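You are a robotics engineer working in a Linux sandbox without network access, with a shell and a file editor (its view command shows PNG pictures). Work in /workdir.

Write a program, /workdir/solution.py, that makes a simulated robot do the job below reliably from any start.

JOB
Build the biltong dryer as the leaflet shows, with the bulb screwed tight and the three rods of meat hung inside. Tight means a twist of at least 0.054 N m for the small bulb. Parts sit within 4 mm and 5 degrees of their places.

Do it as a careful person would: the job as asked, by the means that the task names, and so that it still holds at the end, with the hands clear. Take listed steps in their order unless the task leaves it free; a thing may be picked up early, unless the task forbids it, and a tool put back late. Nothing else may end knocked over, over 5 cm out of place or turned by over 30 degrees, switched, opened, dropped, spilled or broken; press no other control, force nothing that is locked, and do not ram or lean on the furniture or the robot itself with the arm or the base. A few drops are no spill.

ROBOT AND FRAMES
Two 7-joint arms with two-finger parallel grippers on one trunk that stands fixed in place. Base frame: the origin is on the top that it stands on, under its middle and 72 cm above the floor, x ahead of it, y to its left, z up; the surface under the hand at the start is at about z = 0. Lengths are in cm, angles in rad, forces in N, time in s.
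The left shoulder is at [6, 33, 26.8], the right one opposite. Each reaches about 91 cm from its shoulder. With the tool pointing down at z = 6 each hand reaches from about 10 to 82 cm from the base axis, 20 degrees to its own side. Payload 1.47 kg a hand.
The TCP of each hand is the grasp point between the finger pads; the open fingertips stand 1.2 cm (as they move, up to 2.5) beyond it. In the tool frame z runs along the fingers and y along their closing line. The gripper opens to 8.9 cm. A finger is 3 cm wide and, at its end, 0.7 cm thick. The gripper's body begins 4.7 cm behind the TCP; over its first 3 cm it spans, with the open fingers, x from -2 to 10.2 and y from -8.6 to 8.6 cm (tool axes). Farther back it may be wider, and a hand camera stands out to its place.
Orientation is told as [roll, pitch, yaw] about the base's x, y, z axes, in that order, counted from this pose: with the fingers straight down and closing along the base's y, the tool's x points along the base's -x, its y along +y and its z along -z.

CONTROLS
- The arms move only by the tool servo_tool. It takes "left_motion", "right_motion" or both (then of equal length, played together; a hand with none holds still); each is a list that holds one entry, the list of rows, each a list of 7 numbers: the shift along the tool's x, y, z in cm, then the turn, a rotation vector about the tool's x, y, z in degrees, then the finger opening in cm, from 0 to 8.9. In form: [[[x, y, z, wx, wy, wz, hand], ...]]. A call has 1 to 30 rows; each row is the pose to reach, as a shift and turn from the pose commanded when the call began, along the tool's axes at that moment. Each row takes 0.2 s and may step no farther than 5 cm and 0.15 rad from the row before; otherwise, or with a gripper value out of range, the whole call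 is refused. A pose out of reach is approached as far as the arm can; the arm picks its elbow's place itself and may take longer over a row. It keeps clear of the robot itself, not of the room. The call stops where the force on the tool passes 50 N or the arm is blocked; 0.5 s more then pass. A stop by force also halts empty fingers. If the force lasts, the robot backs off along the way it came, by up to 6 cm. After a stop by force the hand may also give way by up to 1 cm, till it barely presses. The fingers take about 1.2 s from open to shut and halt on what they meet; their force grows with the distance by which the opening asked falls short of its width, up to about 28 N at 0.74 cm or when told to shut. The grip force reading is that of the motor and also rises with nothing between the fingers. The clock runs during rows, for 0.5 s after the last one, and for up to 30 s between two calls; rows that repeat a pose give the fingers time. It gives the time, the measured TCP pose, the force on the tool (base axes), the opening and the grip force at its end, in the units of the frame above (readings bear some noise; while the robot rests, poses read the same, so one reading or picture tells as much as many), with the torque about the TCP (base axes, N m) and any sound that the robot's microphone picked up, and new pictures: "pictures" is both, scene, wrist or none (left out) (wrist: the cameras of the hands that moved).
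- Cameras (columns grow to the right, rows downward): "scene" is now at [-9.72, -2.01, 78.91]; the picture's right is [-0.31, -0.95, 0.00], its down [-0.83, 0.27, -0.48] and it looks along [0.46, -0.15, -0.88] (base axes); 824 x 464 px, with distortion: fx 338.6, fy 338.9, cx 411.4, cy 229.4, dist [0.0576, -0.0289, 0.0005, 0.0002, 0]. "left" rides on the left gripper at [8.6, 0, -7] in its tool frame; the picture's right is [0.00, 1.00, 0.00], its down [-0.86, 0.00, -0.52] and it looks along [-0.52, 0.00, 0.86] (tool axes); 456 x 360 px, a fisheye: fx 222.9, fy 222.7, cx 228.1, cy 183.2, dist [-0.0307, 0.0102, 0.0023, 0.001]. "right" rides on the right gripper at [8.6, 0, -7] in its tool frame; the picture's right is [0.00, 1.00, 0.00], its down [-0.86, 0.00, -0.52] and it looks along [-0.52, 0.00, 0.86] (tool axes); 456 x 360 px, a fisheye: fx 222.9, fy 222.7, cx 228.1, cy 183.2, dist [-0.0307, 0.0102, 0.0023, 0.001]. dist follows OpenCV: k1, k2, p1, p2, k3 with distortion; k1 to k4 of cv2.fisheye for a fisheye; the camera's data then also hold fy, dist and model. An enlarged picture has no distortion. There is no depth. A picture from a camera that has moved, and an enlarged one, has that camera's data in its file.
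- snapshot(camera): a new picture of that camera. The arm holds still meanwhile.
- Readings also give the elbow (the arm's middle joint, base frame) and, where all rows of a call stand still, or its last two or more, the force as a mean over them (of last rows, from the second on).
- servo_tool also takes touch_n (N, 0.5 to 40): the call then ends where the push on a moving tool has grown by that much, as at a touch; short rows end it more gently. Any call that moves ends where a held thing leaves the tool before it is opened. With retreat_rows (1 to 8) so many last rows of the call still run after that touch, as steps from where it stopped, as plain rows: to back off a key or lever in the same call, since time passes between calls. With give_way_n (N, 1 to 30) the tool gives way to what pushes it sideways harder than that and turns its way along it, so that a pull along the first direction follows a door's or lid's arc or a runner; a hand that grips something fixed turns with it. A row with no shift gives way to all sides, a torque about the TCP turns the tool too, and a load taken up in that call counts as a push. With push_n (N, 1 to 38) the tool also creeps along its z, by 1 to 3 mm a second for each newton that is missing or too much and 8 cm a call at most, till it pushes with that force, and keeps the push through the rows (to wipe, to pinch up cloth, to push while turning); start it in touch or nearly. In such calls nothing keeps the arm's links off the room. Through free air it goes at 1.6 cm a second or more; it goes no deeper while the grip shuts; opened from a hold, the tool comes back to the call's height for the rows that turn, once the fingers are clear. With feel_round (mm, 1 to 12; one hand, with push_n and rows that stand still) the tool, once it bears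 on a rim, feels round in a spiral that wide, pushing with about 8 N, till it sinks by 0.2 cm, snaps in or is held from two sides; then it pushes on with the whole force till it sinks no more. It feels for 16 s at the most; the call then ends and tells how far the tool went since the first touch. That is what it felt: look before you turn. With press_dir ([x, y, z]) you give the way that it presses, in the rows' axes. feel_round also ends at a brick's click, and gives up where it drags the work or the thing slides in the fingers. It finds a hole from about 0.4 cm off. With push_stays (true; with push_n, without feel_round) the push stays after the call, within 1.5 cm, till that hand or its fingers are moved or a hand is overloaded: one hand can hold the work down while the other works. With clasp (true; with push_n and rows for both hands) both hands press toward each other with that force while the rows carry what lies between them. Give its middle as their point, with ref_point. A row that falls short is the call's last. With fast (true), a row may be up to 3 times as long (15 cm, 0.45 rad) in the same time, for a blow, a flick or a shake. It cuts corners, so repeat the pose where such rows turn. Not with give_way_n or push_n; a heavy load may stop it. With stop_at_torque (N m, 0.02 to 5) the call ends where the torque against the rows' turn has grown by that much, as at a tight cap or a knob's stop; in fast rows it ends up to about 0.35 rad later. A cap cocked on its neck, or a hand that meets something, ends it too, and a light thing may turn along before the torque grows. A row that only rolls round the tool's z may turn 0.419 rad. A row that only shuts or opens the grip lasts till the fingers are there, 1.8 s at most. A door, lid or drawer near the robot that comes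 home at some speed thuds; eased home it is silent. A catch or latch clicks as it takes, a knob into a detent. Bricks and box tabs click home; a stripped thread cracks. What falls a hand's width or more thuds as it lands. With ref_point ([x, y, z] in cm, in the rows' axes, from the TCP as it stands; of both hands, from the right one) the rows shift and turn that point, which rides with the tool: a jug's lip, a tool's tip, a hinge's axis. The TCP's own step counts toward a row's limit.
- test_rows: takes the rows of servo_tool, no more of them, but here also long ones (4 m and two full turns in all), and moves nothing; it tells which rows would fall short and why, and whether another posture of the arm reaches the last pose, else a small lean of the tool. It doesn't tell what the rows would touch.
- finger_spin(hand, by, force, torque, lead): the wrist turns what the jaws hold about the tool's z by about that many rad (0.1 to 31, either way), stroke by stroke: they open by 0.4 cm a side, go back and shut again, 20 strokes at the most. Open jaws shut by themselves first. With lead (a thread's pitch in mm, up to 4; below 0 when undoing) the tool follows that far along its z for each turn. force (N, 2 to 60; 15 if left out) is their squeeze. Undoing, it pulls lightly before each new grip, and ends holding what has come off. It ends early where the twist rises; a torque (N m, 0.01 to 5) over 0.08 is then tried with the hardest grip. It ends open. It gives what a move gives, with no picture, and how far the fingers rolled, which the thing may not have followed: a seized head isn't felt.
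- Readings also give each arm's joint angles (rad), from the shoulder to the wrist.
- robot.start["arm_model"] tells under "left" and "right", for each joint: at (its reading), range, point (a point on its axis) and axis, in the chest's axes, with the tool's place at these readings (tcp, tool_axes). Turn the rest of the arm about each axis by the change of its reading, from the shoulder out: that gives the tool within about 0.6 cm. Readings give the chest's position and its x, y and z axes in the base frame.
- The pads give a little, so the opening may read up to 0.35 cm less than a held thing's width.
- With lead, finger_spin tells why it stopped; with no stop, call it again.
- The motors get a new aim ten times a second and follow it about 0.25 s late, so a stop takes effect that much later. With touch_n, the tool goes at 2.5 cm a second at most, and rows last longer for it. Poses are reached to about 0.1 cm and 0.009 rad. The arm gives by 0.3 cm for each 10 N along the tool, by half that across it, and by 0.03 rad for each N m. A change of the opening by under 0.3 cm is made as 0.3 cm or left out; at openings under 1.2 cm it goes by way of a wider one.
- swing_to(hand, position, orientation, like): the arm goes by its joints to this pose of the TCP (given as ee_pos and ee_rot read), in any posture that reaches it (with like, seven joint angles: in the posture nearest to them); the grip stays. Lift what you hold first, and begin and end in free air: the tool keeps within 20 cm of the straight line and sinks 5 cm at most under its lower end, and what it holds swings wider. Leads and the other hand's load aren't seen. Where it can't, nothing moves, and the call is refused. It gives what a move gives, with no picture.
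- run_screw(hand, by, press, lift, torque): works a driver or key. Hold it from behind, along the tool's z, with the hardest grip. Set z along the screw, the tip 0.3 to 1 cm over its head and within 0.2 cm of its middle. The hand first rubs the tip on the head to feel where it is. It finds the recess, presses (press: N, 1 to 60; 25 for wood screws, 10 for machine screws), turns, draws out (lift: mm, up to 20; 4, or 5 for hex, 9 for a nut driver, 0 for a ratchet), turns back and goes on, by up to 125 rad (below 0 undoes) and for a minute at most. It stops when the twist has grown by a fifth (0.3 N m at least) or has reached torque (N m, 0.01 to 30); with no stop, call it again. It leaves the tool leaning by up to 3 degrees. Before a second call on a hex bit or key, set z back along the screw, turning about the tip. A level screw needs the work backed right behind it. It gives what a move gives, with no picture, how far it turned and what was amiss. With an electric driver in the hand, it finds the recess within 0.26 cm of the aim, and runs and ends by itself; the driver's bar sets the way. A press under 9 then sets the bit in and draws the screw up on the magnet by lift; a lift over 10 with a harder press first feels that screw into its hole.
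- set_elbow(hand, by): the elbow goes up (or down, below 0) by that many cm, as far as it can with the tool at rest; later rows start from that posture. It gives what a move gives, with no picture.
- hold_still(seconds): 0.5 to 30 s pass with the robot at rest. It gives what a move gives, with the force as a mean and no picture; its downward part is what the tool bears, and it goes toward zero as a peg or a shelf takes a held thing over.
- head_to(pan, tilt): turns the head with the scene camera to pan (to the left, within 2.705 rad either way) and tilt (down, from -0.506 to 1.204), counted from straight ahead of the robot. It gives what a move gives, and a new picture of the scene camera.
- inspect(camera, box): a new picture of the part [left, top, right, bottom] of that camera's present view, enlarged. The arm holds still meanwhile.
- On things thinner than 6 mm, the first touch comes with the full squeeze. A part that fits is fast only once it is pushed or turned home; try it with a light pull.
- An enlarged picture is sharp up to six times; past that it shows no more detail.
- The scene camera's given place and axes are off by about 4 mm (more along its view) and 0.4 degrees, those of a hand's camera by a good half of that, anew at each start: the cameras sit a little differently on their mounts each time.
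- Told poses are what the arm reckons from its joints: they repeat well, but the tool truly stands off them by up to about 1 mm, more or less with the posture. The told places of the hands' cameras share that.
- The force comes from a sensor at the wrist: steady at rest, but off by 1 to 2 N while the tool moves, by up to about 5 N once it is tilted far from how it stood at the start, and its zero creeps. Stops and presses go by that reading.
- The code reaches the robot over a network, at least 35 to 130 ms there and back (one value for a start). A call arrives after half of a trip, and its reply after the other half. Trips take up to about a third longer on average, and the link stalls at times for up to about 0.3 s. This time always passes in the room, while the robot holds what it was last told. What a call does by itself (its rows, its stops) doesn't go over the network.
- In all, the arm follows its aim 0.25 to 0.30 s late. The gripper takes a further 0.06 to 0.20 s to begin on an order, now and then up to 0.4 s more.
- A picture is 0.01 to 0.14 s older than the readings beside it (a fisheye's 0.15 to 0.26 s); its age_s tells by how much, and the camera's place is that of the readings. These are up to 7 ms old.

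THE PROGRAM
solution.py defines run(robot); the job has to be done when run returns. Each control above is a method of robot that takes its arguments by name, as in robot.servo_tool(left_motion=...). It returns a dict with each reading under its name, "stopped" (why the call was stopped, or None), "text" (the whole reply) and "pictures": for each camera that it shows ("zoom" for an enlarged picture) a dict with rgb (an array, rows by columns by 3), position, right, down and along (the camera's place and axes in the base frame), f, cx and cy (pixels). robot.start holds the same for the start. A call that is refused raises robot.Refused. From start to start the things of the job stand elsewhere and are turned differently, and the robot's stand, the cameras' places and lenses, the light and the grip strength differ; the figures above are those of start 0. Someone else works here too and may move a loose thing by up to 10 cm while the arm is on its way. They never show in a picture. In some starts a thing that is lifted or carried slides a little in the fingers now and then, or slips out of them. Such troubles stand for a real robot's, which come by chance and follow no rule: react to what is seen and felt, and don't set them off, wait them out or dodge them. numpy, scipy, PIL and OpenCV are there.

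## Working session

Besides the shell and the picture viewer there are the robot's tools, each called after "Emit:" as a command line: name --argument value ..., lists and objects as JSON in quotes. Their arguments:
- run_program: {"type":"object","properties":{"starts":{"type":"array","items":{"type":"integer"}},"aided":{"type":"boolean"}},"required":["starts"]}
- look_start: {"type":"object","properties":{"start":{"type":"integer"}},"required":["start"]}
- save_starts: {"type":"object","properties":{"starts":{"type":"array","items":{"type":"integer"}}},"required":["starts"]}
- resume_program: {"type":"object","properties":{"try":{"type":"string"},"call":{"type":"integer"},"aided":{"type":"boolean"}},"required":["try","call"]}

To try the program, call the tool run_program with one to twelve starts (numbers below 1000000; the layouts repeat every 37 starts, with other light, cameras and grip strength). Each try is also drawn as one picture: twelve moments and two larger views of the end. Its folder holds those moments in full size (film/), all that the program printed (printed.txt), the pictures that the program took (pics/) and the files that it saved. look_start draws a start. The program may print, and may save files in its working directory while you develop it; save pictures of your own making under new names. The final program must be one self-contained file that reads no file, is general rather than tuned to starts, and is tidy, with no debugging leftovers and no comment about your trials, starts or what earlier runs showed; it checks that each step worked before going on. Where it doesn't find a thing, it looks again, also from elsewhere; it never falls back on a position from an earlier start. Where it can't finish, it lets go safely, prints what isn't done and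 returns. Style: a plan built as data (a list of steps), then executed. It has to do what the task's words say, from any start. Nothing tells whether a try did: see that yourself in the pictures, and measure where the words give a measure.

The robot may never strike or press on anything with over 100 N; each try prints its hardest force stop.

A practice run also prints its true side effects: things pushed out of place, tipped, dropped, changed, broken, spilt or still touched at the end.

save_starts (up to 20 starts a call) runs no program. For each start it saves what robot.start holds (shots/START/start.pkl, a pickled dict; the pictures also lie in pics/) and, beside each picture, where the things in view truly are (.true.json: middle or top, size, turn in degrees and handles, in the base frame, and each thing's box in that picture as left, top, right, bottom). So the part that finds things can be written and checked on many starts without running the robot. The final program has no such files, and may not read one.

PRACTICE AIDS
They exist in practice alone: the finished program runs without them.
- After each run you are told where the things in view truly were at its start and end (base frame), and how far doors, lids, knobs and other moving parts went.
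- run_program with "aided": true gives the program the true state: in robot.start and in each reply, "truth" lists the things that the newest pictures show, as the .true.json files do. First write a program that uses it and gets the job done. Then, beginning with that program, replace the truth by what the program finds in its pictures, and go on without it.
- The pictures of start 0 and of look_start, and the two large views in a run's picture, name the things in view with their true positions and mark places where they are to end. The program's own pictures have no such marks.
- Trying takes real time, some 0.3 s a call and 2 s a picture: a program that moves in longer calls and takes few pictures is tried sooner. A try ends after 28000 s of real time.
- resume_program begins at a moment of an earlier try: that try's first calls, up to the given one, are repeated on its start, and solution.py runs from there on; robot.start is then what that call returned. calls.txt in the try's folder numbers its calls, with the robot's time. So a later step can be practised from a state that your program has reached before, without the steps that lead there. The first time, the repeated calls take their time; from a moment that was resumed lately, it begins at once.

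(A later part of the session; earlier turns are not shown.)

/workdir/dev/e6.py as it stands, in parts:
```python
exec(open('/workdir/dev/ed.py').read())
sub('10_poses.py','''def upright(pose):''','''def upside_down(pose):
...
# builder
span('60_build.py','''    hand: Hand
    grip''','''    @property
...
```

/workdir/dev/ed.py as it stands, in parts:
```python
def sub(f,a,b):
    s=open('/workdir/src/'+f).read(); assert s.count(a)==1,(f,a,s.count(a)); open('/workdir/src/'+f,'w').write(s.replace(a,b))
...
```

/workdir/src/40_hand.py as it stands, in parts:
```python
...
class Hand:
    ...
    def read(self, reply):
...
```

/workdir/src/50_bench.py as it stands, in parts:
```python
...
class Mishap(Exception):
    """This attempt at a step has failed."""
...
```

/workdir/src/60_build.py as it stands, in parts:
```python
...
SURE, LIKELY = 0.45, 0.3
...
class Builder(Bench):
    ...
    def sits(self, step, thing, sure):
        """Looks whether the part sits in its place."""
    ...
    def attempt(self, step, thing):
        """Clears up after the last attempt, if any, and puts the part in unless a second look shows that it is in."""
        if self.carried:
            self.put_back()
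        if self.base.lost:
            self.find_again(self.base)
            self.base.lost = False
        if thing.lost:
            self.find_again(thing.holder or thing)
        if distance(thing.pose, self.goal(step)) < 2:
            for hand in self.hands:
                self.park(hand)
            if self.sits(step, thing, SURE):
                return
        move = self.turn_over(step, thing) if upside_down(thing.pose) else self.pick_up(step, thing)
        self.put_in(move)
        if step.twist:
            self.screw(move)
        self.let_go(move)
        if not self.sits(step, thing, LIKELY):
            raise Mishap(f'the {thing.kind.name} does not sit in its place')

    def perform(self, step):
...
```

```bash
cd /workdir && cat src/30_seeing.py src/40_hand.py
```

```text
# ---------------------------------------------------------------- fitting shapes to pictures

NEAR = (0.12, 0.08, 0.05, 0.03, 0.0, 0.0)
WIDE = (0.6, 0.45, 0.3, 0.2) + NEAR
FIXED = (0,) * 6
HOP = (0.3, 0.3, 0.4, 0.08, 0.08, 0.04)
PERFECT = 0.85


class Estimate:
    """A pose that a fit may adjust. Spread is its doubt along and about its own axes; 0 holds an axis fixed."""

    def __init__(self, pose, spread=FIXED):
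        self.pose = pose
        self.doubt(spread)

    def doubt(self, spread):
        self.prior, self.spread = self.pose, np.array(spread, float)


class Body(Estimate):
    def __init__(self, shape, pose, spread=FIXED):
        super().__init__(pose, spread)
        self.shape = shape

    def placed(self):
        return [(self.pose, solid) for solid in self.shape.solids]


class Picture:
    """The camera's true pose is the told one, corrected by its mount and by the slack of this one standpoint."""

    def __init__(self, data, mount, slack=None, screens=()):
        self.data, self.mount, self.screens = data, mount, list(screens)
        self.slack = slack or Estimate(np.eye(4))
        axes = Rotation.from_matrix(np.array([data['right'], data['down'], data['along']]).T).as_matrix()
        self.told = make_pose(data['position'], axes)
        self.rgb = np.asarray(data['rgb'], np.float32)
        self.smoothed = {}

    @property
    def pose(self):
        return self.told @ self.mount.pose @ self.slack.pose

    def pixels(self, local):
        """Pixels of points in the camera's axes."""
        data, depth = self.data, np.maximum(local[..., 2], 1e-3)
        x, y = local[..., 0] / depth, local[..., 1] / depth
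        if data.get('model') == 'fisheye':
            radius = np.maximum(np.hypot(x, y), 1e-9)
            angle = np.arctan(radius)
            scale = angle * np.polyval(np.r_[data['dist'][::-1], 1], angle ** 2) / radius
            x, y = x * scale, y * scale
        elif data.get('model') == 'radial':
            k1, k2, p1, p2, k3 = data['dist']
            square = np.minimum(x * x + y * y, 2.5)
            scale = np.polyval([k3, k2, k1, 1], square)
            x, y = (x * scale + 2 * p1 * x * y + p2 * (square + 2 * x * x),
                    y * scale + 2 * p2 * x * y + p1 * (square + 2 * y * y))
        return np.stack([data['f'] * x + data['cx'], data.get('fy', data['f']) * y + data['cy']], axis=-1) - PIXEL_ORIGIN

    def project(self, points):
        return self.pixels(apply(inverse(self.pose), points))

    def within(self, pixels, margin=3):
        rows, columns = self.rgb.shape[:2]
        inside = ((pixels > margin) & (pixels < (columns - margin, rows - margin))).all(axis=-1)
        if self.data.get('model') == 'fisheye':
            inside &= np.linalg.norm(pixels - (self.data['cx'], self.data['cy']), axis=-1) < 0.49 * columns
        return inside

    def shows(self, points, solids=()):
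        eye = self.pose[:3, 3]
        seen, rays = self.within(self.project(points)), unit(points - eye)
        for pose, solid in itertools.chain(self.screens, solids):
            middle = apply(pose, solid.middle) - eye
            near = np.flatnonzero(seen & ((rays @ middle) ** 2 > middle @ middle - solid.radius ** 2))
            if len(near) and not solid.glass:
                back = inverse(pose)
                seen[near] = ~solid.hides(apply(back, points[near]), apply(back, eye))
        return seen

    def sample(self, pixels, blur=0.6):
        blur = round(blur * 2) / 2
        if blur not in self.smoothed:
            self.smoothed[blur] = cv2.GaussianBlur(self.rgb, (0, 0), blur)
        grid = pixels.reshape(len(pixels), -1, 2).astype(np.float32)
        values = cv2.remap(self.smoothed[blur], grid, None, cv2.INTER_LINEAR, borderMode=cv2.BORDER_REPLICATE)
        return values.reshape(*pixels.shape[:-1], 3)


class Trace:
    """The edge pieces of one body in one picture, and how they move across themselves with the poses."""

    def __init__(self, body, picture, solids):
        self.body, self.picture = body, picture
        to_camera = inverse(picture.pose) @ body.pose
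        middles, halves = body.shape.edges(inverse(to_camera)[:3, 3])
        span = picture.project(apply(body.pose, middles + halves)) - picture.project(apply(body.pose, middles - halves))
        keep = picture.shows(apply(body.pose, middles), solids) & (np.linalg.norm(span, axis=1) > 1.2)
        self.points, self.span = middles[keep], span[keep]
        local = apply(to_camera, self.points)
        self.pixels = picture.pixels(local)
        self.normal = unit(self.span[:, ::-1] * (1, -1))
        slope = np.stack([((picture.pixels(local + step) - self.pixels) * self.normal).sum(axis=1)
                          for step in np.eye(3) * 1e-3], axis=1) / 1e-3
        own = slope @ to_camera[:3, :3]
        self.by_body = np.hstack([own, np.cross(self.points, own)])
        self.by_camera = -np.hstack([slope, np.cross(local, slope)])
        self.scale = np.linalg.norm(slope, axis=1)
        self.noise = np.hypot(0.35, 0.025 * self.scale)

    def profiles(self, reach, step):
        """Offsets across the pieces (px) and the picture's edge strength there, from 0 to 1."""
        count = math.ceil(reach / step) + 2
        offsets = np.arange(-count, count + 1) * step
        along = np.linspace(-0.4, 0.4, 7)[None, None, :, None] * self.span[:, None, None, :]
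        across = offsets[None, :, None, None] * self.normal[:, None, None, :]
        colour = self.picture.sample(self.pixels[:, None, None, :] + across + along, max(0.6, 0.7 * step)).mean(axis=2)
        change = np.linalg.norm(colour[:, 2:] - colour[:, :-2], axis=2) / (2 * step) * max(1.0, step)
        change *= 160 / (colour[:, 1:-1].mean(axis=2) + 60)
        return offsets[1:-1], change ** 2 / (change ** 2 + FAINT_EDGE ** 2) * (0.75 + 0.25 * change / (change + 25))

    def match(self, reach):
        """For each piece the offset (px) of the likeliest edge within about reach cm, and its strength."""
        width = np.maximum(reach * self.scale, 2 * self.noise)
        step = max(0.5, float(np.median(width)) / 8)
        offsets, strength = self.profiles(2 * float(np.percentile(width, 80)), step)
        before, at, after = strength[:, :-2], strength[:, 1:-1], strength[:, 2:]
        peak = (at >= before) & (at > after)
        place = offsets[1:-1] + step * 0.5 * (before - after) / np.minimum(before - 2 * at + after, -1e-9)
        best = np.argmax(peak * at * np.exp(-0.5 * (np.where(peak, place, 0) / width[:, None]) ** 2), axis=1)
        rows = np.arange(len(best))
        return np.where(peak, place, 0)[rows, best], (peak * at)[rows, best], width


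def traces(bodies, pictures, scenery=()):
    solids = [entry for body in (*bodies, *scenery) for entry in body.placed()]
    found = [Trace(body, picture, solids) for body in bodies for picture in pictures]
    return [trace for trace in found if len(trace.points)]


def adjust(bodies, pictures, scenery=(), reaches=NEAR):
    """Moves every free estimate so that the bodies' edges lie on the pictures' edges."""
    free = {id(e): e for e in (*bodies, *(p.mount for p in pictures), *(p.slack for p in pictures)) if e.spread.any()}
    column = {key: 6 * k for k, key in enumerate(free)}
    if not free:
        return
    stiffness = np.concatenate([1 / np.maximum(e.spread, 1e-6) ** 2 for e in free.values()])
    for reach in reaches:
        slopes, offsets, strengths, widths, noises = [], [], [], [], []
        for trace in traces(bodies, pictures, scenery):
            slope = np.zeros((len(trace.points), len(stiffness)))
            for estimate, part in ((trace.body, trace.by_body), (trace.picture.mount, trace.by_camera),
                                   (trace.picture.slack, trace.by_camera)):
                if id(estimate) in column:
                    slope[:, column[id(estimate)]:column[id(estimate)] + 6] = part
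            for store, value in zip((slopes, offsets, strengths, widths, noises), (slope, *trace.match(reach), trace.noise)):
                store.append(value)
        if not slopes:
            return
        slope = np.vstack(slopes)
        offset, strength, width, noise = map(np.concatenate, (offsets, strengths, widths, noises))
        pull = np.concatenate([difference(e.pose, e.prior) for e in free.values()])
        change = np.zeros(len(stiffness))
        for tight in (1.0, 0.7, 0.5, 0.5):
            miss = (offset - slope @ change) / np.maximum(width * tight, noise)
            weight = strength / (1 + miss ** 2 / 2) ** 2 / (2 * noise) ** 2
            change = np.linalg.solve(slope.T @ (slope * weight[:, None]) + np.diag(stiffness),
                                     slope.T @ (weight * offset) + stiffness * pull)
        for key, estimate in free.items():
            estimate.pose = nudged(estimate.pose, change[column[key]:column[key] + 6])


def support(body, pictures, scenery=()):
    """The share of the body's edge pieces in view that lie on an edge, and their number."""
    hits = []
    for trace in traces([body], pictures, scenery):
        offset, strength, _ = trace.match(0.0)
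        hits += list((np.abs(offset) < 1.6 * trace.noise) & (strength > 0.35))
    return (float(np.mean(hits)) if hits else 0.0), len(hits)


def likely_changes(found, spans, count):
    """The changes within the spans that put most pieces on edges, best first."""
    steps = 11 if np.count_nonzero(spans) > 2 else 16
    axes = [np.linspace(-span, span, 2 * steps + 1) if span else [0.0] for span in spans]
    grid = np.stack(np.meshgrid(*axes, indexing='ij'), axis=-1)
    score = np.zeros(grid.shape[:-1])
    for trace in found:
        slope = trace.by_body
        travel = np.abs(slope) @ spans
        step = max(0.7, float(np.median(travel)) / steps / 3)
        offsets, strength = trace.profiles(min(float(travel.max()), 60 * step), step)
        strength = ndimage.uniform_filter1d(ndimage.maximum_filter1d(strength, 3, axis=1), 3, axis=1)
        index = np.clip(np.rint((grid.astype(np.float32) @ slope.T.astype(np.float32) - offsets[0]) / step), 0, len(offsets) - 1)
        score += strength[np.arange(len(slope)), index.astype(int)].sum(axis=-1)
    peaks = np.flatnonzero(score == ndimage.maximum_filter(score, 3))
    return grid.reshape(-1, 6)[peaks[np.argsort(-score.ravel()[peaks])[:count]]]


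def locate(body, pictures, spans, scenery=(), tries=3, hops=16):
    """Searches round the body's pose, up to the spans along its own axes, and fits it. From the best fit it hops
    about at random, so as not to stay on the wrong one of two edges that run close together. Returns the support."""
    spans, start, dice = np.array(spans, float), body.pose, np.random.default_rng(0)

    def fit(pose, reaches):
        body.pose = pose
        adjust([body], pictures, scenery, reaches)
        share, pieces = support(body, pictures, scenery)
        share *= pieces / (pieces + 12)
        moved = np.abs(difference(start, body.pose))[spans > 0] / spans[spans > 0]
        return share - 0.04 * min(1.0, np.linalg.norm(moved)), share, body.pose

    found = traces([body], pictures, scenery)
    changes = likely_changes(found, spans, tries) if found else []
    best = max((fit(nudged(start, change), NEAR) for change in (np.zeros(6), *changes)), key=lambda result: result[0])
    for _ in range(hops):
        if best[1] < PERFECT:
            result = fit(nudged(best[2], dice.normal(size=6) * np.minimum(body.spread, HOP)), WIDE[2:])
            best = result if result[0] > best[0] + 0.015 else best
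    _, share, body.pose = best
    return share


class TopView:
    """The pictures laid on the level z: their colours, and their edges as strength and twice the direction."""

    def __init__(self, pictures, solids, xs, ys, z):
        points = np.stack(np.broadcast_arrays(xs[:, None], ys[None, :], z), axis=-1)
        self.layers, self.views, edges = [], np.full(points.shape[:2], 0.5), 0j
        for picture in pictures:
            rays = picture.pose[:3, 3] - points
            seen = unit(rays)[..., 2] > 0.55
            seen[seen] = picture.shows(points[seen], solids)
            if seen.any():
                per_cell = picture.data['f'] * (xs[1] - xs[0]) / np.median(np.linalg.norm(rays[seen], axis=1))
                colour = picture.sample(picture.project(points), max(0.6, 0.4 * per_cell))
                along_x, along_y = np.gradient(colour, axis=(0, 1))
                change = ((along_y - 1j * along_x) ** 2).sum(axis=2) * (160 / (colour.mean(axis=2) + 60)) ** 2
                edges = edges + seen * change / (np.abs(change) + CLEAR_EDGE ** 2)
                self.layers.append((seen, (colour[..., 2] - colour[..., 0]) / (colour[..., 2] + colour[..., 0] + 10)))
                self.views += seen
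        self.edges = (edges / self.views).astype(np.complex64)

    def tinted(self, tint):
        inside = sum(seen * np.clip(0.5 + np.minimum(cool - tint[0], tint[1] - cool) / 0.06, 0, 1) for seen, cool in self.layers)
        return (inside / self.views).astype(np.float32)


def search(shape, pictures, scenery, area, floor, turns, attitudes=()):
    """Scores and poses at which the shape's upper side fits the pictures best, upright or in one of the attitudes.
    Upright, it repeats so often in a full turn."""
    radius = max(np.linalg.norm(apply(attitude, shape.corners)[:, :2], axis=1).max() for attitude in (np.eye(4), *attitudes))
    cell = 0.3 if radius < 8 else 0.5
    rim = math.ceil(radius / cell) + 1
    xs, ys = (np.arange(low - rim * cell, high + rim * cell, cell) for low, high in area)
    rows, columns = len(xs) - 2 * rim, len(ys) - 2 * rim
    solids = [entry for body in scenery for entry in body.placed()]
    view = functools.cache(lambda z: TopView(pictures, solids, xs, ys, floor + z))
    tinted = functools.cache(lambda z, tint: view(z).tinted(tint))

    def under(field, point, spin):
        place = complex(*point[:2]) * spin / cell
        return field[rim + round(place.real):, rim + round(place.imag):][:rows, :columns]

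    def spots(attitude, repeats, count):
        middles, halves = shape.edges(apply(inverse(attitude), (0, 0, 1e4)))
        middles, halves = apply(attitude, middles), unit(halves @ attitude[:3, :3].T)
        level = np.abs(halves[:, 2]) < 0.8
        pieces = list(zip(middles[level], unit(halves[level, :2]) @ (1, 1j)))
        patches = [(tint, apply(attitude, point)) for tint, point in shape.patches]
        best, best_yaw = np.zeros((rows, columns)), np.zeros((rows, columns))
        for yaw in np.arange(0, 2 * PI / repeats, 1.5 * cell / radius) if repeats else [0.0]:
            spin = np.exp(1j * yaw)
            edges = sum(under(view(round(2 * point[2]) / 2).edges, point, spin) * complex(direction * spin).conjugate() ** 2
                        for point, direction in pieces).real / len(pieces)
            colours = sum(under(tinted(round(point[2]), tint), point, spin) for tint, point in patches) / len(patches)
            best_yaw[edges * colours > best] = yaw
            best = np.maximum(best, edges * colours)
        peaks = np.argwhere((best == ndimage.maximum_filter(best, 7)) & (best > 0))
        return [(best[i, j], shift(xs[rim + i], ys[rim + j], floor) @ turn(z=best_yaw[i, j]) @ attitude)
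                for i, j in sorted(peaks, key=lambda peak: -best[tuple(peak)])[:count]]

    return spots(np.eye(4), turns, 10) + [spot for attitude in attitudes for spot in spots(attitude, 1, 2)]


# ---------------------------------------------------------------- cameras and arms

INNERMOST, INNERMOST_VIEW = 22.0, 26.0
WOUND = 1.0
ELBOW_ROOM, ELBOW_DRIFT = 14.0, 0.7


class Camera:
    def __init__(self, robot, name, doubt):
        self.robot, self.name = robot, name
        self.mount = Estimate(np.eye(4), doubt)
        self.lens = Picture(robot.start['pictures'][name], self.mount)
        self.told = self.lens.told

    def box_round(self, points):
        """The box of the present view that holds the points."""
        rows, columns = self.lens.rgb.shape[:2]
        size = np.array([columns, rows])
        pixels = np.clip(self.lens.pixels(apply(inverse(self.told @ self.mount.pose), points)), 0, size)
        half = np.maximum(np.ptp(pixels, axis=0) / 2, size / 12)
        middle = np.clip((pixels.min(axis=0) + pixels.max(axis=0)) / 2, half, size - half)
        return [int(value) for value in (*(middle - half), *(middle + half))]

    def point(self, pan, tilt_down):
        """Turns the head that carries this camera."""
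        self.told = Picture(self.robot.head_to(pan=pan, tilt=tilt_down)['pictures'][self.name], self.mount).told

    def take(self, points=None, screens=()):
        """A picture of the whole view, or one enlarged round the points."""
        if points is None:
            data = self.robot.snapshot(camera=self.name)['pictures'][self.name]
        else:
            data = self.robot.inspect(camera=self.name, box=self.box_round(points))['pictures']['zoom']
        return Picture(data, self.mount, None, screens)


class Hand:
    """One arm with its gripper. Its aim is the pose last commanded, its pose the one measured."""

    def __init__(self, robot, side):
        self.robot, self.side = robot, side
        self.outward = 1 if side == 'left' else -1
        self.shoulder = np.array([6.0, 33.0 * self.outward])
        self.camera = Camera(robot, side, (0.25, 0.25, 0.5, 0.005, 0.005, 0.005))
        self.camera_place = inverse(self.told_pose(robot.start)) @ self.camera.told
        self.opening = OPEN
        self.read(robot.start)
        self.aim = self.pose

    def told_pose(self, reply):
        rotation = Rotation.from_euler('xyz', reply[self.side + '_ee_rot']).as_matrix()
        return make_pose(reply[self.side + '_ee_pos'], rotation) @ DOWN

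    def read(self, reply):
        self.reply = reply
        self.pose = self.told_pose(reply)
        self.camera.told = self.pose @ self.camera_place
        self.force = np.array(reply[self.side + '_contact_force'])
        self.torque = np.array(reply[self.side + '_ft_torque'])
        self.width = reply[self.side + '_grip_width']
        self.joints = reply[self.side + '_joint angles']
        self.elbow = np.array(reply[self.side + '_elbow'])
        self.fell_short = any('out of reach' in key for key in reply)
        self.blocked = 'blocked' in (reply.get('stopped') or '')
        if any('leant' in key for key in reply): print('LEANT', [key for key in reply if 'leant' in key], self.elbow, self.joints)  #DBG

    def placed(self):
        return [(self.pose, solid) for solid in gripper_solids(round(float(np.clip(self.width, 0, OPEN)), 1))]

    def arm(self):
        """The hand, the forearm and the upper arm as solids."""
        ball = np.array(circle(6, 0, 8) + circle(4, 4.5, 8) + circle(4, -4.5, 8))
        links = [Solid(np.vstack([ball + self.elbow, ball + end])) for end in (apply(self.pose, (0, 0, -28)), (*self.shoulder, 27))]
        return self.placed() + [(np.eye(4), link) for link in links]

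    def motion(self, poses):
        rows, last = [], np.zeros(3)
        for pose in poses:
            change = difference(self.aim, pose)
            last = min(change[3:], change[3:] - 2 * PI * unit(change[3:]), key=lambda vector: np.linalg.norm(vector - last))
            rows.append([*map(float, change[:3]), *map(float, np.degrees(last)), float(self.opening)])
        return {self.side + '_motion': [rows]}

    def follow(self, poses, **options):
        """Moves through the poses; returns whether nothing stopped the hand."""
        poses = [row for start, end in zip([self.aim, *poses], poses) for row in straight(start, end, 4.8)]
        for first in range(0, len(poses), 30):
            batch = poses[first:first + 30]
            self.read(self.robot.servo_tool(**self.motion(batch), **options))
            error = difference(batch[-1], self.pose)
            stopped = self.reply['stopped'] or self.fell_short
            strayed = np.linalg.norm(error[:3]) > 0.15 or np.linalg.norm(error[3:]) > 0.01
            self.aim = self.pose if stopped or strayed else nudged(batch[-1], 0.3 * error)
            if stopped:
                return False
        return True

    def retrace(self, poses):
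        """Goes back to the first of the poses from wherever among them the hand is."""
        nearest = np.argmin([np.linalg.norm(difference(self.aim, pose) * (1, 1, 1, 10, 10, 10)) for pose in poses])
        return self.line(poses[max(nearest - 1, 0)]) and self.follow(poses[:nearest][::-1])

    def line(self, goal, step=3.0, **options):
        return self.follow(straight(self.aim, goal, step), **options)

    def grip(self, opening):
        self.opening = opening
        self.follow([self.aim])

    @property
    def wound(self):
        """Whether the upper arm has turned so far about itself that the shoulder may come to its end."""
        return abs(self.joints[2]) > WOUND

    def raise_elbow(self, allowed=0.4):
        """Keeps the arm from winding up, as long as that can be done with the tool at rest."""
        if allowed < abs(self.joints[2]) < PI / 2:
            self.read(self.robot.set_elbow(hand=self.side, by=30))
            print('   elbow', self.side, self.elbow, self.joints[2], self.reply['stopped'])  #DBG

    def cruise(self, poses, wall):
        """Follows poses through free air. The elbow drifts sideways as the wrist rolls, so near the wall, which lies
        at that y, it is raised again every few rows."""
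        while poses:
            count = int(np.clip((self.elbow[1] - wall - 4) / ELBOW_DRIFT, 5, 30))
            if not self.follow(poses[:count]):
                return False
            poses = poses[count:]
            if self.elbow[1] - wall < ELBOW_ROOM: print('   near wall %.1f' % (self.elbow[1] - wall), self.joints[2], count)  #DBG
            if self.elbow[1] - wall < ELBOW_ROOM:
                self.raise_elbow(0.1)
        self.raise_elbow()
        return True

    def swing(self, goal):
        """Goes to the goal by the joints, into the arm's plain posture. The tool strays on the way. Returns whether it went."""
        bearing, _, _, roll, _, _ = self.polar(goal)
        plain = [-self.outward * bearing, -0.6, 0.0, 2.2, 0.0, 1.5, self.outward * (roll - PI)]
        angles = Rotation.from_matrix((goal @ inverse(DOWN))[:3, :3]).as_euler('xyz')
        print('   swing', self.side, self.joints)  #DBG
        try:
            self.read(self.robot.swing_to(hand=self.side, position=goal[:3, 3].tolist(), orientation=angles.tolist(),
                                          like=list(map(float, plain))))
        except self.robot.Refused:
            print('   swung not')  #DBG
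            return False
        self.aim = self.pose
        print('   swung', self.joints, self.reply['stopped'])  #DBG
        return not self.reply['stopped']

    def polar(self, pose):
        """Bearing and radius from the shoulder, height, the wrist's roll and the two leans."""
        x, y = pose[:2, 3] - self.shoulder
        bearing, yaw = math.atan2(y, x), heading(pose @ inverse(DOWN))
        leans = rotvec(pose @ inverse(DOWN) @ turn(z=-yaw))[:2]
        return np.array([bearing, math.hypot(x, y), pose[2, 3], (yaw - bearing) % (2 * PI), *leans])

    def strain(self, pose):
        """How awkward a pose is for the wrist and the shoulder; infinite where it is hopeless."""
        roll = self.polar(pose)[3]
        radius = np.linalg.norm(apply(pose, (0, 0, -25))[:2] - self.shoulder)
        if min(roll, 2 * PI - roll) < 0.3 or not 19 < radius < 76:
            return math.inf
        return 1.5 * max(0.0, abs(roll - PI) - 2.1) + 0.15 * max(0.0, 26 - radius, radius - 68)

    def viewpoint(self, target, bearing, elevation, reach):
        """The pose that puts the camera on that bearing and elevation from the target, clear of the fingers, but so far
        from the shoulder that the elbow does not stick out behind."""
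        eye = np.add(target, reach * np.array([math.cos(bearing) * math.cos(elevation),
                                               math.sin(bearing) * math.cos(elevation), math.sin(elevation)]))
        pose = shift(*eye) @ tool_pose((0, 0, 0), bearing + PI, elevation - 1.25) @ shift(-8.6, 0, 7)
        outwards = pose[:2, 3] - self.shoulder
        return shift(*unit(outwards) * max(0.0, INNERMOST_VIEW - np.linalg.norm(outwards))) @ pose

    def sweep(self, start, goal, bulge=0.0):
        """Poses round the shoulder from start to goal, bulging outwards by so much, that never roll the wrist
        through its stop."""
        first, last = self.polar(start), self.polar(goal)
        if np.linalg.norm(start[:2, 3] - self.aim[:2, 3]) < 12 and np.allclose(start[:3, :3], self.aim[:3, :3], atol=0.05):
            roll = PI + self.outward * self.joints[6]
            first[3] = roll + wrap(first[3] - roll)
        span = last - first
        length = math.hypot(span[0] * (max(first[1], last[1]) + max(bulge, 0)), abs(span[1]) + PI * abs(bulge), span[2])
        count = max(1, math.ceil(max(length / 4.0, math.hypot(span[0] + span[3], span[4], span[5]) / 0.13)))
        poses = []
        for share in np.arange(1, count + 1) / count:
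            bearing, radius, z, roll, lean_x, lean_y = first + share * span
            radius = max(radius + bulge * math.sin(PI * share), min(radius, INNERMOST))
            place = self.shoulder + radius * np.array([math.cos(bearing), math.sin(bearing)])
            poses.append(shift(*place, z) @ turn(lean_x, lean_y) @ turn(z=bearing + roll) @ DOWN)
        return poses

    def way(self, start, goal, height, lead, bulge):
        """Straight up to the height, lead cm towards the goal, on round the shoulder, and straight down."""
        above_start, above_goal = (shift(z=max(0.0, height - pose[2, 3])) @ pose for pose in (start, goal))
        ahead = shift(*lead * unit(above_goal[:2, 3] - above_start[:2, 3])) @ above_start
        across = [above_start] + straight(above_start, ahead, 2.0) + self.sweep(ahead, above_goal, bulge)
        return straight(start, above_start, 4.0), across, [above_goal] + straight(above_goal, goal, 4.0)

    def reaches(self, poses):
        picks = np.unique(np.linspace(0, len(poses) - 1, 30).round().astype(int))
        reply = self.robot.test_rows(**self.motion([poses[k] for k in picks]))
        if 'every row is in reach' not in reply['text']: print('   no reach:', str([v for k, v in reply.items() if 'short' in k])[:150])  #DBG
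        return 'every row is in reach' in reply['text']
```

```bash
cd /workdir && cat src/45_kinds.py src/50_bench.py src/55_plan.py; cat dev/body_drop2.py dev/spy.py
```

```text
# ---------------------------------------------------------------- kinds of things

FLAT = (1, 1, 0.05, 0.002, 0.002, 0.05)
LOOSE = (1, 1, 0.4, 0.12, 0.12, 0.1)
SEATED = (0.4, 0.4, 0.15, 0.02, 0.02, 0.02)
TIPPING_STEP = 0.15


@dataclass(eq=False)
class Kind:
    """turns is how often the shape repeats in a full turn (0: round); a holder has contents, with their poses in it;
    match is the least rating at which such a thing counts as found; tipping is how far it may be tipped about its
    x and y and still be taken."""
    name: str
    shape: Shape
    turns: int
    doubt: tuple
    floor: float = 0.0
    contents: tuple = ()
    match: float = 0.085
    tipping: tuple = (0.0, 0.0)

    @property
    def top(self):
        return shift(z=self.shape.corners[:, 2].max())

    @property
    def flip(self):
        """The change that stands such a thing on its head, or back on its feet."""
        return self.top @ turn(y=PI)

    def likenesses(self):
        """The turns that leave such a thing looking the same."""
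        count = self.turns or 24
        return [turn(z=2 * PI * k / count) for k in range(count)]

    def nearest_alike(self, pose, other):
        """Of the poses that look like this one, the one turned most like the other."""
        return min((pose @ likeness for likeness in self.likenesses()), key=lambda alike: np.linalg.norm(difference(alike, other)[3:]))

    def attitudes(self):
        """How such a thing may rest after a fall: on top of something, or tipped."""
        about_x, about_y = (round(most / TIPPING_STEP) for most in self.tipping)
        poses = [shift(z=2.0)] * any(self.tipping)
        for i, j in itertools.product(range(-about_x, about_x + 1), range(-about_y * (self.turns == 1), about_y + 1)):
            if 0 < math.hypot(i, j) < max(about_x, about_y) + 0.5:
                lean = turn(i * TIPPING_STEP, j * TIPPING_STEP)
                corners = apply(lean, self.shape.corners)
                poses.append(shift(*-corners[:, :2].mean(axis=0), -corners[:, 2].min()) @ lean)
        return poses


BASE = Kind('base', base_shape(), 2, FLAT)
BULB = Kind('bulb', bulb_shape(), 0, SEATED)
GUARD = Kind('guard', guard_shape(), 0, LOOSE, MAT / 2, tipping=(0, 1.65))
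DISH = Kind('dish', dish_shape(), 2, LOOSE, MAT / 2, tipping=(1.2, 1.2))
BOARD = Kind('end board', board_shape(), 1, SEATED, tipping=(0.3, 1.05))
PANE = Kind('pane', pane_shape(), 2, SEATED, tipping=(0.3, 1.05))
ROD = Kind('rod', rod_shape(), 2, (0.4, 0.4, 0.15, 0.02, 0, 0.02))
LID = Kind('lid', lid_shape(), 2, (1, 1, 0.4, 0.04, 0.04, 0.1), MAT, tipping=(0.9, 0.9))
FAN = Kind('fan', fan_shape(), 0, LOOSE, MAT / 2, tipping=(0, PI))
LEAFLET = Kind('leaflet', leaflet_shape(), 1, FLAT)
RACK = Kind('rack', rack_shape(), 1, FLAT, match=0.07, contents=(
    (BULB, shift(-4.4, -4.0, 0.8)), (PANE, shift(1.0, 0, MAT)), (PANE, shift(5.2, 0, MAT)),
    (BOARD, shift(9.6, 0, MAT)), (BOARD, shift(14.2, 0, MAT))))
STAND = Kind('rod stand', stand_shape(), 1, FLAT, match=0.07, contents=tuple(
    (ROD, shift(x, 0, 3.6)) for x in (5.0, 9.2, 13.4)))


class Thing(Body):
    """Its riders stand in or on it and go where it goes."""

    def __init__(self, kind, pose=np.eye(4), holder=None):
        super().__init__(kind.shape, pose)
        self.kind, self.holder, self.tried_grips, self.searches = kind, holder, [], 0
        self.built = self.lost = self.handled = False
        self.riders = [Thing(member, pose @ seat, self) for member, seat in kind.contents]

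    def doubt(self, spread):
        super().doubt(spread)
        if spread is not FIXED and not self.kind.turns:
            self.spread[5] = 0

    @property
    def corners(self):
        return apply(self.pose, self.shape.corners)

    @property
    def group(self):
        return [self] + self.riders

    def whole(self):
        """A stand-in that has the shape of this thing with its riders."""
        stand_in = copy.copy(self)
        stand_in.shape = Shape()
        for member in self.group:
            stand_in.shape.include(member.shape, inverse(self.pose) @ member.pose)
        stand_in.doubt(self.kind.doubt)
        return stand_in

    def suppose(self, pose):
        """Puts a stand-in at the pose, to be fitted from there."""
        self.pose = pose
        self.doubt(LOOSE if tipped(pose) else self.kind.doubt)

    def move_to(self, pose):
        motion = pose @ inverse(self.pose)
        for member in self.group:
            member.pose = motion @ member.pose

    def ride(self, holder):
        if self.holder:
            self.holder.riders.remove(self)
        if holder:
            holder.riders.append(self)
        self.holder = holder


# ---------------------------------------------------------------- the bench: what stands where

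TABLE = ((-2, 72), (-78, 78))
TABLE_TOP, WALL = block(200, 200, -10, 0), block(200, 10, 0, 100, y=-10)
PARKED, OVER_ALL, OVER_PARTS = 36.0, 31.0, 22.0
WALL_BEHIND_STAND, WALL_BESIDE_BASE = 17.5, 53.0
# Ways round: how far to go straight at first, and how far to swing out.
DETOURS = ((0, 0), (0, -7), (0, -14), (10, 0), (0, 8))
SLACK = (0.04, 0.04, 0.04, 0.001, 0.001, 0.001)
WANTED = (RACK, STAND, LEAFLET, LID, FAN, DISH, DISH, GUARD)
# Views for the left hand, mirrored for the right: offset from the base's middle, bearing, elevation, distance.
FIRST_VIEWS = (((0, 0, 2), -1.3, 1.1, 32), ((0, 27, 0), -PI / 2, 1.15, 41), ((20, 36, 0), 0, 1.2, 41),
               ((-2, 38, 0), PI / 2, 1.3, 41), ((0, 0, 2), 1.3, 1.0, 32))
MORE_VIEWS = (((-10, 25, 0), 0, 1.05, 43), ((30, 40, 0), -PI / 2, 1.3, 41), ((5, 55, 0), -0.8, 1.2, 41),
              ((-12, 55, 0), 0, 1.05, 43), ((10, 25, 0), 0.8, 1.3, 41))


class GiveUp(Exception):
    """The job cannot go on."""


class Mishap(Exception):
    """This attempt at a step has failed."""


def robot_mounts():
    shape = Shape()
    for y in (33, -33):
        shape.lathe((6.5, 0), (6.5, 1.2), frame=shift(6, y))
        shape.lathe((4.8, 1.2), (4.8, 32), frame=shift(6, y))
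    shape.lathe((5.2, 0), (5.2, 4.6))
    shape.solids += [block(10, 3, 4.5, 9.2, x=-2.3), Solid(rectangle(2.2, 1.8, 9) + rectangle(2.2, 1.8, 72, x=-13))]
    return Body(shape, np.eye(4))


def as_told(picture):
    """The same picture, with nothing about its camera left to adjust."""
    return Picture(picture.data, Estimate(picture.mount.pose), None, picture.screens)


class Bench:
    def __init__(self, robot):
        self.robot = robot
        self.hands = [Hand(robot, 'left'), Hand(robot, 'right')]
        self.scene = Camera(robot, 'scene', (0.5, 0.5, 1.0, 0.008, 0.008, 0.008))
        self.mounts = robot_mounts()
        self.wall = TABLE[1][0]
        self.base = Thing(BASE)
        self.things = []
        self.safe_height = OVER_ALL

    def all(self, kind):
        return [thing for thing in self.things if thing.kind is kind]

    def other(self, hand):
        return self.hands[1 - self.hands.index(hand)]

    def scenery(self, *without):
        return [self.mounts] + [thing for thing in self.things if thing not in without]

    def obstacles(self, hand, *without):
        placed = [entry for body in self.scenery(*without) for entry in body.placed()]
        return as_obstacles(placed + self.other(hand).arm() + [(np.eye(4), TABLE_TOP), (shift(y=self.wall), WALL)])

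    def take(self, camera, points=None):
        return camera.take(points, [entry for hand in self.hands for entry in hand.arm()])

    def routes(self, hand, start, goal, points, obstacles):
        """Ways from start to goal on which the points, riding with the tool, pass everything: low and roomy ones first."""
        for margin in (1.5, 0.5):
            detours = list(DETOURS if distance(start, goal) > 15 else DETOURS[:1])
            for height in max(self.safe_height, min(start[2, 3], goal[2, 3])) + np.arange(0, 40, 2.0):
                for detour in list(detours):
                    rise, across, fall = hand.way(start, goal, height, *detour)
                    tested = [across[-1], *across[bool(detour[0]):]]
                    if clearance(points, tested, obstacles, margin + 0.1, margin) > margin:
                        detours.remove(detour)
                        yield [start] + rise + across + fall

    def ways(self, hand, goal, points, obstacles):
        """The routes from here that the arm can make."""
        return filter(hand.reaches, self.routes(hand, hand.aim, goal, points, obstacles))

    def travel(self, hand, goal, points, obstacles):
        """Follows the first way to the goal; where the arm gets stuck after all, goes back and follows the next."""
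        for way in self.ways(hand, goal, points, obstacles):
            if hand.cruise(way, self.wall):
                return True
            say(hand, '   travel stop')  #DBG
            if not ((hand.fell_short or hand.blocked) and hand.retrace(way)):
                break
        print('   travel not possible', hand.side, where(goal @ inverse(DOWN)))  #DBG
        return False

    def visit(self, hand, goal):
        """Takes the empty hand to a pose. Returns whether it got there."""
        return self.travel(hand, goal, gripper_skin(hand.opening), self.obstacles(hand))

    def view(self, hand, offset, bearing, elevation, reach):
        target = self.base.pose[:3, 3] + np.multiply(offset, (1, hand.outward, 1))
        return self.visit(hand, hand.viewpoint(target, bearing * hand.outward, elevation, reach))

    def park(self, hand):
        """Puts the hand aside, high up, where its camera sees the base between the open fingers; unwinds the arm there."""
        x, y = self.base.pose[:2, 3] + (0, 35 * hand.outward)
        aheads = [hand.shoulder[0] + math.sqrt(max(radius ** 2 - (y - hand.shoulder[1]) ** 2, 18 ** 2)) for radius in (28, 32, 37)]
        goals = [tool_pose((ahead, y, PARKED), math.atan2(-35 * hand.outward, x - ahead), -0.35) for ahead in aheads]
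        there = any(np.linalg.norm(difference(hand.pose, goal) * (1, 1, 1, 15, 15, 15)) < 3 for goal in goals)
        if not (there or any(self.visit(hand, goal) for goal in goals)):
            hand.line(shift(z=max(0.0, PARKED - hand.aim[2, 3])) @ hand.aim)
            if hand.pose[2, 3] < OVER_ALL or not hand.swing(goals[0]):
                raise GiveUp(f'the {hand.side} hand cannot get out of the way')
        if hand.wound and hand.swing(hand.aim):
            hand.raise_elbow()
        if hand.opening != OPEN:
            hand.grip(OPEN)

    def seek(self, thing, pictures, area=TABLE, attitudes=()):
        """Puts the thing where it matches the pictures best, clear of all others, upright or in one of the attitudes.
        Returns whether it matches anywhere."""
        kind, stand_in, scenery = thing.kind, thing.whole(), self.scenery(*thing.group)
        others = as_obstacles([entry for body in scenery for entry in body.placed()])
        upper = kind.shape.skin[kind.shape.skin[:, 2] > 0.6 * kind.shape.skin[:, 2].max()]
        footprint = np.vstack([upper * (1, 1, share) + (0, 0, 0.8) for share in (0.4, 1.0)])
        spots = sorted(search(stand_in.shape, pictures, scenery, area, kind.floor, kind.turns, attitudes), key=lambda spot: -spot[0])
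        twins = [other.pose @ kind.top for other in self.all(kind) if other is not thing]
        spots = [(score, pose) for score, pose in spots if all(distance(pose @ kind.top, twin) > 3 for twin in twins)]
        matches = []
        # A tipped thing leans on others, and is so easily imagined that it has to fit better.
        for is_tipped, count, overlap, least, odds in ((False, 3, 0.05, 0.0, 1.0), (True, 24, 1.0, 0.42, 0.5)):
            possible = ((score, pose) for score, pose in spots if tipped(pose) == is_tipped and score > kind.match
                        and clearance(footprint, [pose], others, 0.0) > -overlap)
            for score, pose in itertools.islice(possible, count):
                stand_in.suppose(pose)
                adjust([stand_in], pictures, scenery, WIDE)
                share = locate(stand_in, pictures, (0, 0.15 * kind.shape.corners[:, 1].max(), 0, 0, 0, 0), scenery, 1, 0)
                print('   cand', kind.name, '%.2f %.2f' % (score, share), where(stand_in.pose))  #DBG
                if score * share > kind.match and share > least:
                    matches.append((odds * score * share ** 2, stand_in.pose))
        if matches:
            thing.move_to(kind.nearest_alike(max(matches, key=lambda match: match[0])[1], thing.pose))
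            self.things += [member for member in thing.group if member not in self.things]
        return bool(matches)

    def find_base(self):
        for pan, tilt_down in ((None, None), (0.0, 1.1), (-0.5, 1.0), (0.5, 1.0)):
            if pan is not None:
                self.scene.point(pan, tilt_down)
            if self.seek(self.base, [as_told(self.take(self.scene))], ((10, 60), (-45, 45))):
                return
        raise GiveUp('the base is nowhere to be seen')

    def calibrate(self, pictures):
        """Finds how the cameras sit on their mounts, from their views of the base."""
        base = self.base
        base.doubt(FLAT)
        for span in (2.4, 2.4, 0.8):
            for picture in pictures:
                seen, view = Body(base.shape, base.pose, (1, 1, 1, 0.008, 0.008, 0.02)), as_told(picture)
                locate(seen, [view], (span, span, span, 0, 0, 0), tries=4)
                picture.slack = Estimate(np.eye(4), SLACK)
                picture.slack.pose = inverse(view.pose) @ base.pose @ inverse(seen.pose) @ view.pose
            adjust([base], pictures)
            print('calib', where(base.pose), [('%.2f' % support(base, [p])[0], np.abs(difference(np.eye(4), p.slack.pose)[:3]).max().round(2).item()) for p in pictures])  #DBG
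        for estimate in (base, self.scene.mount, *(hand.camera.mount for hand in self.hands)):
            estimate.doubt(FIXED)

    def tour(self, views):
        """Lets each hand look round its side. Returns the close pictures of the base and the wide ones."""
        close, wide = [], []
        self.park(self.hands[1])
        for hand in self.hands:
            for offset, bearing, elevation, reach in views:
                if self.view(hand, offset, bearing, elevation, reach):
                    if reach < 35:
                        close.append(self.take(hand.camera, self.base.corners))
                    else:
                        wide.append(self.take(hand.camera))
            self.park(hand)
            close.append(self.take(hand.camera, self.base.corners))
        return close + [self.take(self.scene, self.base.corners)], wide + [self.take(self.scene)]

    def fence(self):
        """Allows for a wall on the right, just beyond the things that stand there."""
        stands = self.all(STAND)
        wall = stands[0].pose[1, 3] - WALL_BEHIND_STAND if stands else self.base.pose[1, 3] - WALL_BESIDE_BASE
        self.wall = min(wall, *(thing.corners[:, 1].min() - 0.3 for thing in self.things))

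    def survey(self):
        self.find_base()
        self.fence()
        close, wide = self.tour(FIRST_VIEWS)
        self.calibrate(close)
        missing = [thing for thing in map(Thing, WANTED) if not self.seek(thing, wide)]
        self.fence()
        if missing:
            wide += self.tour(MORE_VIEWS)[1]
            for thing in missing:
                self.seek(thing, wide)
            self.fence()
        self.safe_height = 0.0 if all(map(self.all, (RACK, STAND, LEAFLET))) else OVER_ALL


# ---------------------------------------------------------------- the plan

ALONG, ACROSS = (0, PI), (PI / 2, -PI / 2)
ALL_ROUND = np.arange(24) * PI / 12
LEANS = (0.0, 0.26, -0.26, 0.52, -0.52)


@dataclass
class Hold:
    """The opening before, the width held and the opening after; grips are (cost, the tool's pose in the part's axes)."""
    opening: float
    width: float
    release: float
    grips: list


def pinch(spot, width, yaw, lean=0.0):
    """The tool's pose whose fingers, shut to that width, reach down to the spot."""
    return tool_pose(np.add(spot, (0, 0, finger_reach(width) * math.cos(lean) + 1.55 * abs(math.sin(lean)))), yaw, lean)


def pinches(spot, width, yaws, leans=(0.0,), cost=0.0):
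    return [(cost + 2 * abs(lean), pinch(spot, width, yaw, lean)) for yaw in yaws for lean in leans]


def steep_pinches(spot, width):
    """Grips for a round thing that lies on its side."""
    return [(cost, grip @ shift(z=-1.1)) for cost, grip in pinches(spot, width, ALL_ROUND, (0.8, -0.8, 1.05, -1.05), 3.0)]


def from_below(kind, grips):
    return [(cost, kind.flip @ grip) for cost, grip in grips]


HOLDS = {
    BULB: Hold(4.5, 2.56, 4.5, pinches((0, 0, 2.2), 2.56, ALL_ROUND, (0.0, 0.17, -0.17))
               + pinches((0, 0, 3.0), 2.56, ALL_ROUND, cost=1.5)),
    GUARD: Hold(7.2, 5.05, 6.5, pinches((0, 0, 3.6), 5.05, ALL_ROUND, LEANS) + steep_pinches((0, 0, 2.2), 5.05)),
    DISH: Hold(2.6, 0.3, 1.6, [grip for side in (-1, 1) for grip in pinches((0, side * 2.7, 1.0), 0.3, ALONG, LEANS)
                               + pinches((side * 4.4, 0, 1.0), 0.3, ACROSS, LEANS, cost=0.3)]),
    BOARD: Hold(3.0, 1.2, 2.6, pinches((0, 0, 11.9), 1.2, ACROSS)),
    PANE: Hold(2.8, 0.8, 2.2, pinches((0, 0, 10.6), 0.8, ACROSS)),
    ROD: Hold(2.0, 0.8, 1.25, [(abs(roll), shift(z=ROD_AXIS) @ turn(y=roll) @ pinch((0, 0, -1.25), 0.8, yaw))
                              for roll in (0, 0.25, -0.25, 0.42, -0.42) for yaw in ACROSS]),
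    LID: Hold(7.4, 5.5, 7.0, pinches((0, 0, 1.78), 5.5, ALL_ROUND, LEANS)),
    FAN: Hold(7.5, 5.55, 7.0, pinches((0, 0, 0.95), 5.55, ALL_ROUND, LEANS) + steep_pinches((0, 0, 0.5), 5.55)),
}
UNDERSIDES = {
    DISH: Hold(7.6, 5.55, 7.0, from_below(DISH, pinches((0, 0, 0.8), 5.55, ALONG, LEANS))),
    FAN: Hold(6.5, 4.3, 5.8, from_below(FAN, pinches((0, 0, 1.85), 4.3, ALL_ROUND, LEANS))),
}
HANDOVER = (36.0, 0.0, 32.0)


@dataclass
class Step:
    """place is the part's pose on its host. Counted from there, the part comes among others at the height entry, meets
    what takes it at the height mouth, and is in below the height play. A snug part has less room there than can be
    seen; short is where the fingers must stop; twist is in N m."""
    name: str
    kind: Kind
    place: np.ndarray
    entry: float
    mouth: float
    play: float = 0.5
    host: Kind = BASE
    snug: bool = False
    short: float = 0.0
    twist: float = 0.0


PLAN = [
    Step('screw in the bulb', BULB, shift(z=3.1), 1.3, 1.3, 1.05, twist=0.08),
    Step('set the guard over the bulb', GUARD, shift(z=DECK), 5.8, 0.6, 0.25),
    Step('set the left dish in its pocket', DISH, shift(0, POCKET_Y, 1.0), 1.4, 1.4, 1.05, short=0.45),
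    Step('set the right dish in its pocket', DISH, shift(0, -POCKET_Y, 1.0), 1.4, 1.4, 1.05, short=0.45),
    Step('stand the right end board in its slot', BOARD, shift(0, -SLOT_Y, 1.05) @ turn(z=-PI / 2), 3.0, 1.4, snug=True),
    Step('stand the left end board in its slot', BOARD, shift(0, SLOT_Y, 1.05) @ turn(z=PI / 2), 3.0, 1.4, snug=True),
    Step('slide the far pane down its grooves', PANE, shift(GROOVE, 0, DECK), 13.4, 13.4, snug=True),
    Step('slide the near pane down its grooves', PANE, shift(-GROOVE, 0, DECK), 13.4, 13.4, snug=True),
    Step('hang the far rod in its notches', ROD, shift(NOTCH, 0, 5.2), 10.6, 1.4),
    Step('hang the near rod in its notches', ROD, shift(-NOTCH, 0, 5.2), 10.6, 1.4),
    Step('hang the middle rod in its notches', ROD, shift(0, 0, 5.2), 10.6, 1.4),
    Step('put on the lid', LID, shift(z=15.1), 0.8, 0.8, 0.33),
    Step('set the fan in the collar', FAN, shift(z=1.85), 1.35, 1.35, 0.7, host=LID),
]
class _Counter:
    def __init__(s, robot): s._r = robot; s.n = 0; s.start = robot.start; s.Refused = robot.Refused; s.truth = {}
    def __getattr__(s, k):
        f = getattr(s._r, k)
        def g(**kw):
            s.n += 1; r = f(**kw)
            if r.get('truth') and r.get('pictures'):
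                T = r['truth']; s.last = T['things'] if isinstance(T, dict) else T
            return r
        return g
def _dump(b, name):
    ids = {id(t): k for k, t in enumerate(b.things)}
    st = dict(things=[(t.kind.name, t.pose, t.built, ids.get(id(t.holder))) for t in b.things], wall=b.wall, calls=b.robot.n, start=b.robot.start, told=b.scene.told,
              mounts=[c.mount.pose for c in (b.scene, b.hands[0].camera, b.hands[1].camera)], hands=[(h.aim, h.opening, h.reply) for h in b.hands])
    _pickle.dump(st, open(name, 'wb'))
def run(robot):
    robot = _Counter(robot); b = Builder(robot); b.survey()
    seed = int(abs(robot.start['left_ee_pos'][0] * 100)); dice = np.random.default_rng(seed)
    script = [(1, 1), (2, 1), (3, 1), (4, 0), (5, 0), (11, 1), (12, 1)] if seed % 3 else [(2, 1), (4, 0), (5, 1), (6, 0), (7, 1), (11, 1), (12, 1)]
    armed = [False]; cruise = Hand.cruise; seek = b.seek
    def dropping(hand, way, wall):
        if not (armed[0] and b.carried and b.carried.hand is hand): return cruise(hand, way, wall)
        armed[0] = False; move = b.carried
        far = [np.linalg.norm(p[:2, 3] - way[0][:2, 3]) for p in way]
        at = next(i for i, d in enumerate(far) if d >= dice.uniform(0.15, 0.75) * far[-1])
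        part = way[:at + 2]
        if len(part) > 30: hand.follow(part[:-30]); at -= len(part) - 30; part = part[-30:]
        m = hand.motion(part)
        for r in m[hand.side + '_motion'][0][max(0, at - 1):]: r[6] = min(OPEN, move.hold.width + 1.5)
        hand.read(robot.servo_tool(**m)); hand.aim = hand.pose; hand.opening = min(OPEN, move.hold.width + 1.5)
        hand.line(shift(z=3) @ hand.aim); hand.grip(0.0); hand.line(shift(z=-1) @ hand.aim)
        return False
    def seeking(thing, *a):
        ok = seek(thing, *a)
        print('FOUND' if ok else 'NOT FOUND', thing.kind.name, where(thing.pose), [(t['centre'], t['tilt']) for t in robot.last if t['name'].endswith(thing.kind.name)], 'shot', len(_LOG), 'call', robot.n)
        return ok
    Hand.cruise = dropping; b.seek = seeking
    for k, drop in script:
        armed[0] = bool(drop); _dump(b, 'state_%02d.pkl' % k); print('== step', k, PLAN[k].name, 'calls', robot.n); _TAG[0] = str(k)
        try:
            b.perform(PLAN[k])
            if drop: print('RECOVERED', k)
        except GiveUp as e:
            print('GIVE UP', k, e); b.stand_back()
            if k in (4, 5, 11): return
            b.things = [t for t in b.things if t.built or t.kind is not PLAN[k].kind or not t.handled]; b.safe_height = 16.0
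    b.stand_back()


import pickle as _pickle
_LOG = []
_take = Camera.take
def _spy_take(self, points=None, screens=()):
    p = _take(self, points, screens)
    _LOG.append(dict(camera=self.name, data={k: v for k, v in p.data.items()}, tag=_TAG[0], mount=self.mount.pose.copy(),
                     screens=[(a,b.corners) for a,b in screens], hands={h.side: (h.pose.copy(), h.width) for h in _HANDS}))
    with open('shot_%03d.pkl' % len(_LOG), 'wb') as f: _pickle.dump(_LOG[-1], f)
    p.number = len(_LOG)
    return p
Camera.take = _spy_take
_HANDS = []; _TAG = ['']
_init = Hand.__init__
def _spy_init(self, *a):
    _init(self, *a); _HANDS[:] = [h for h in _HANDS if h.side != self.side] + [self]
Hand.__init__ = _spy_init
np.set_printoptions(precision=3, suppress=True, linewidth=200)
def say(h, tag=''):
    r = h.reply; s = h.side
    print(tag, r['time_s'], r[s + '_ee_pos'], 'F', r[s + '_contact_force'], 'T', r[s + '_ft_torque'], 'w', h.width, (r['stopped'] or '').split('): ')[-1][:40],
          [str(v)[:200] for k, v in r.items() if 'reach' in k] or '', h.joints if any('reach' in k for k in r) else '')
def where(p): return '(%.2f %.2f %.2f y%.1f t%.1f)' % (*p[:3, 3], math.degrees(heading(p)), math.degrees(tilt(p)))

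_out = open('log.txt', 'w')
_print = print
def print(*a, **k):
    _print(*a, **k, file=_out); _out.flush()
    if not str(a[0]).startswith((' ', '==', 'calib')): _print(*a, **k)
```

```bash
cd /workdir
python3 - <<'E'
exec(open('dev/ed.py').read())
sub('60_build.py', """        if not self.sits(step, thing, LIKELY):
            raise Mishap(f'the {thing.kind.name} does not sit in its place')
""", """        if not self.sits(step, thing, LIKELY):
            raise (GiveUp if step.twist else Mishap)(f'the {thing.kind.name} does not sit in its place')
""")
E
cat dev/ed.py; cat dev/fake.py | head -80; cat dev/t20.py
```

```text
def sub(f,a,b):
    s=open('/workdir/src/'+f).read(); assert s.count(a)==1,(f,a,s.count(a)); open('/workdir/src/'+f,'w').write(s.replace(a,b))
def span(f,a,b,new):
    s=open('/workdir/src/'+f).read(); assert s.count(a)==1,(f,a,s.count(a)); i=s.index(a); j=s.index(b,i) if b else len(s); open('/workdir/src/'+f,'w').write(s[:i]+new+s[j:])
exec(open('/workdir/dev/st.py').read())
def say(*a): pass
class Fake:
    Refused=RuntimeError
    def test_rows(s,**k): return {'text':'every row is in reach'}
def builder(run,k):
    st=pickle.load(open(f'/workdir/runs/{run}/state_{k:02d}.pkl','rb')); r=Fake(); r.start=st['start']; b=Builder(r)
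    b.things=state(run,k); b.base=b.all(BASE)[0]; b.wall=st['wall'] if 'wall' in st else st['room'][1][:, 1].max()
    for c, m in zip((b.scene, b.hands[0].camera, b.hands[1].camera), st['mounts']): c.mount.pose = m; c.mount.doubt(FIXED)
    for h,(aim,op,rep) in zip(b.hands,st['hands']): h.aim,h.opening=aim,op; h.read(rep)
    b.safe_height=0.0
    def park(h):
        x,y=b.base.pose[:2,3]+(0,35*h.outward); ahead=6+math.sqrt(max(28**2-(y-h.shoulder[1])**2,18**2))
        h.aim=h.pose=tool_pose((ahead,y,36),math.atan2(-35*h.outward,x-ahead),-0.35); h.elbow=np.array([0,40*h.outward,55.])
    b.park=park
    return b
exec(open('/workdir/dev/fake.py').read())
import time
for run in sys.argv[1:]:
  for k in range(13):
    try: b=builder(run,k)
    except FileNotFoundError: break
    step=PLAN[k]; th=next(t for t in b.all(step.kind) if not t.built); t=time.time()
    m=b.choose(step,th); h=m.hand
    c=next(b.ways(h,m.hover,gripper_skin(m.hold.opening),b.obstacles(h)))
    g=next(b.routes(h,m.taking,b.above(m,step.entry+1.2),m.bulk(),b.obstacles(h,th)))
    print(run,k,th.kind.name,h.side,'%.1fs'%(time.time()-t),'coming',len(c),'top %.0f'%max(p[2,3] for p in c),'going',len(g),'bottom max %.1f'%max((p@inverse(m.grip))[2,3] for p in g), 'maxstep %.1f %.2f'%(max(distance(p,q) for p,q in zip(g,g[1:])),max(np.linalg.norm(difference(p,q)[3:]) for p,q in zip(g,g[1:]))))
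```

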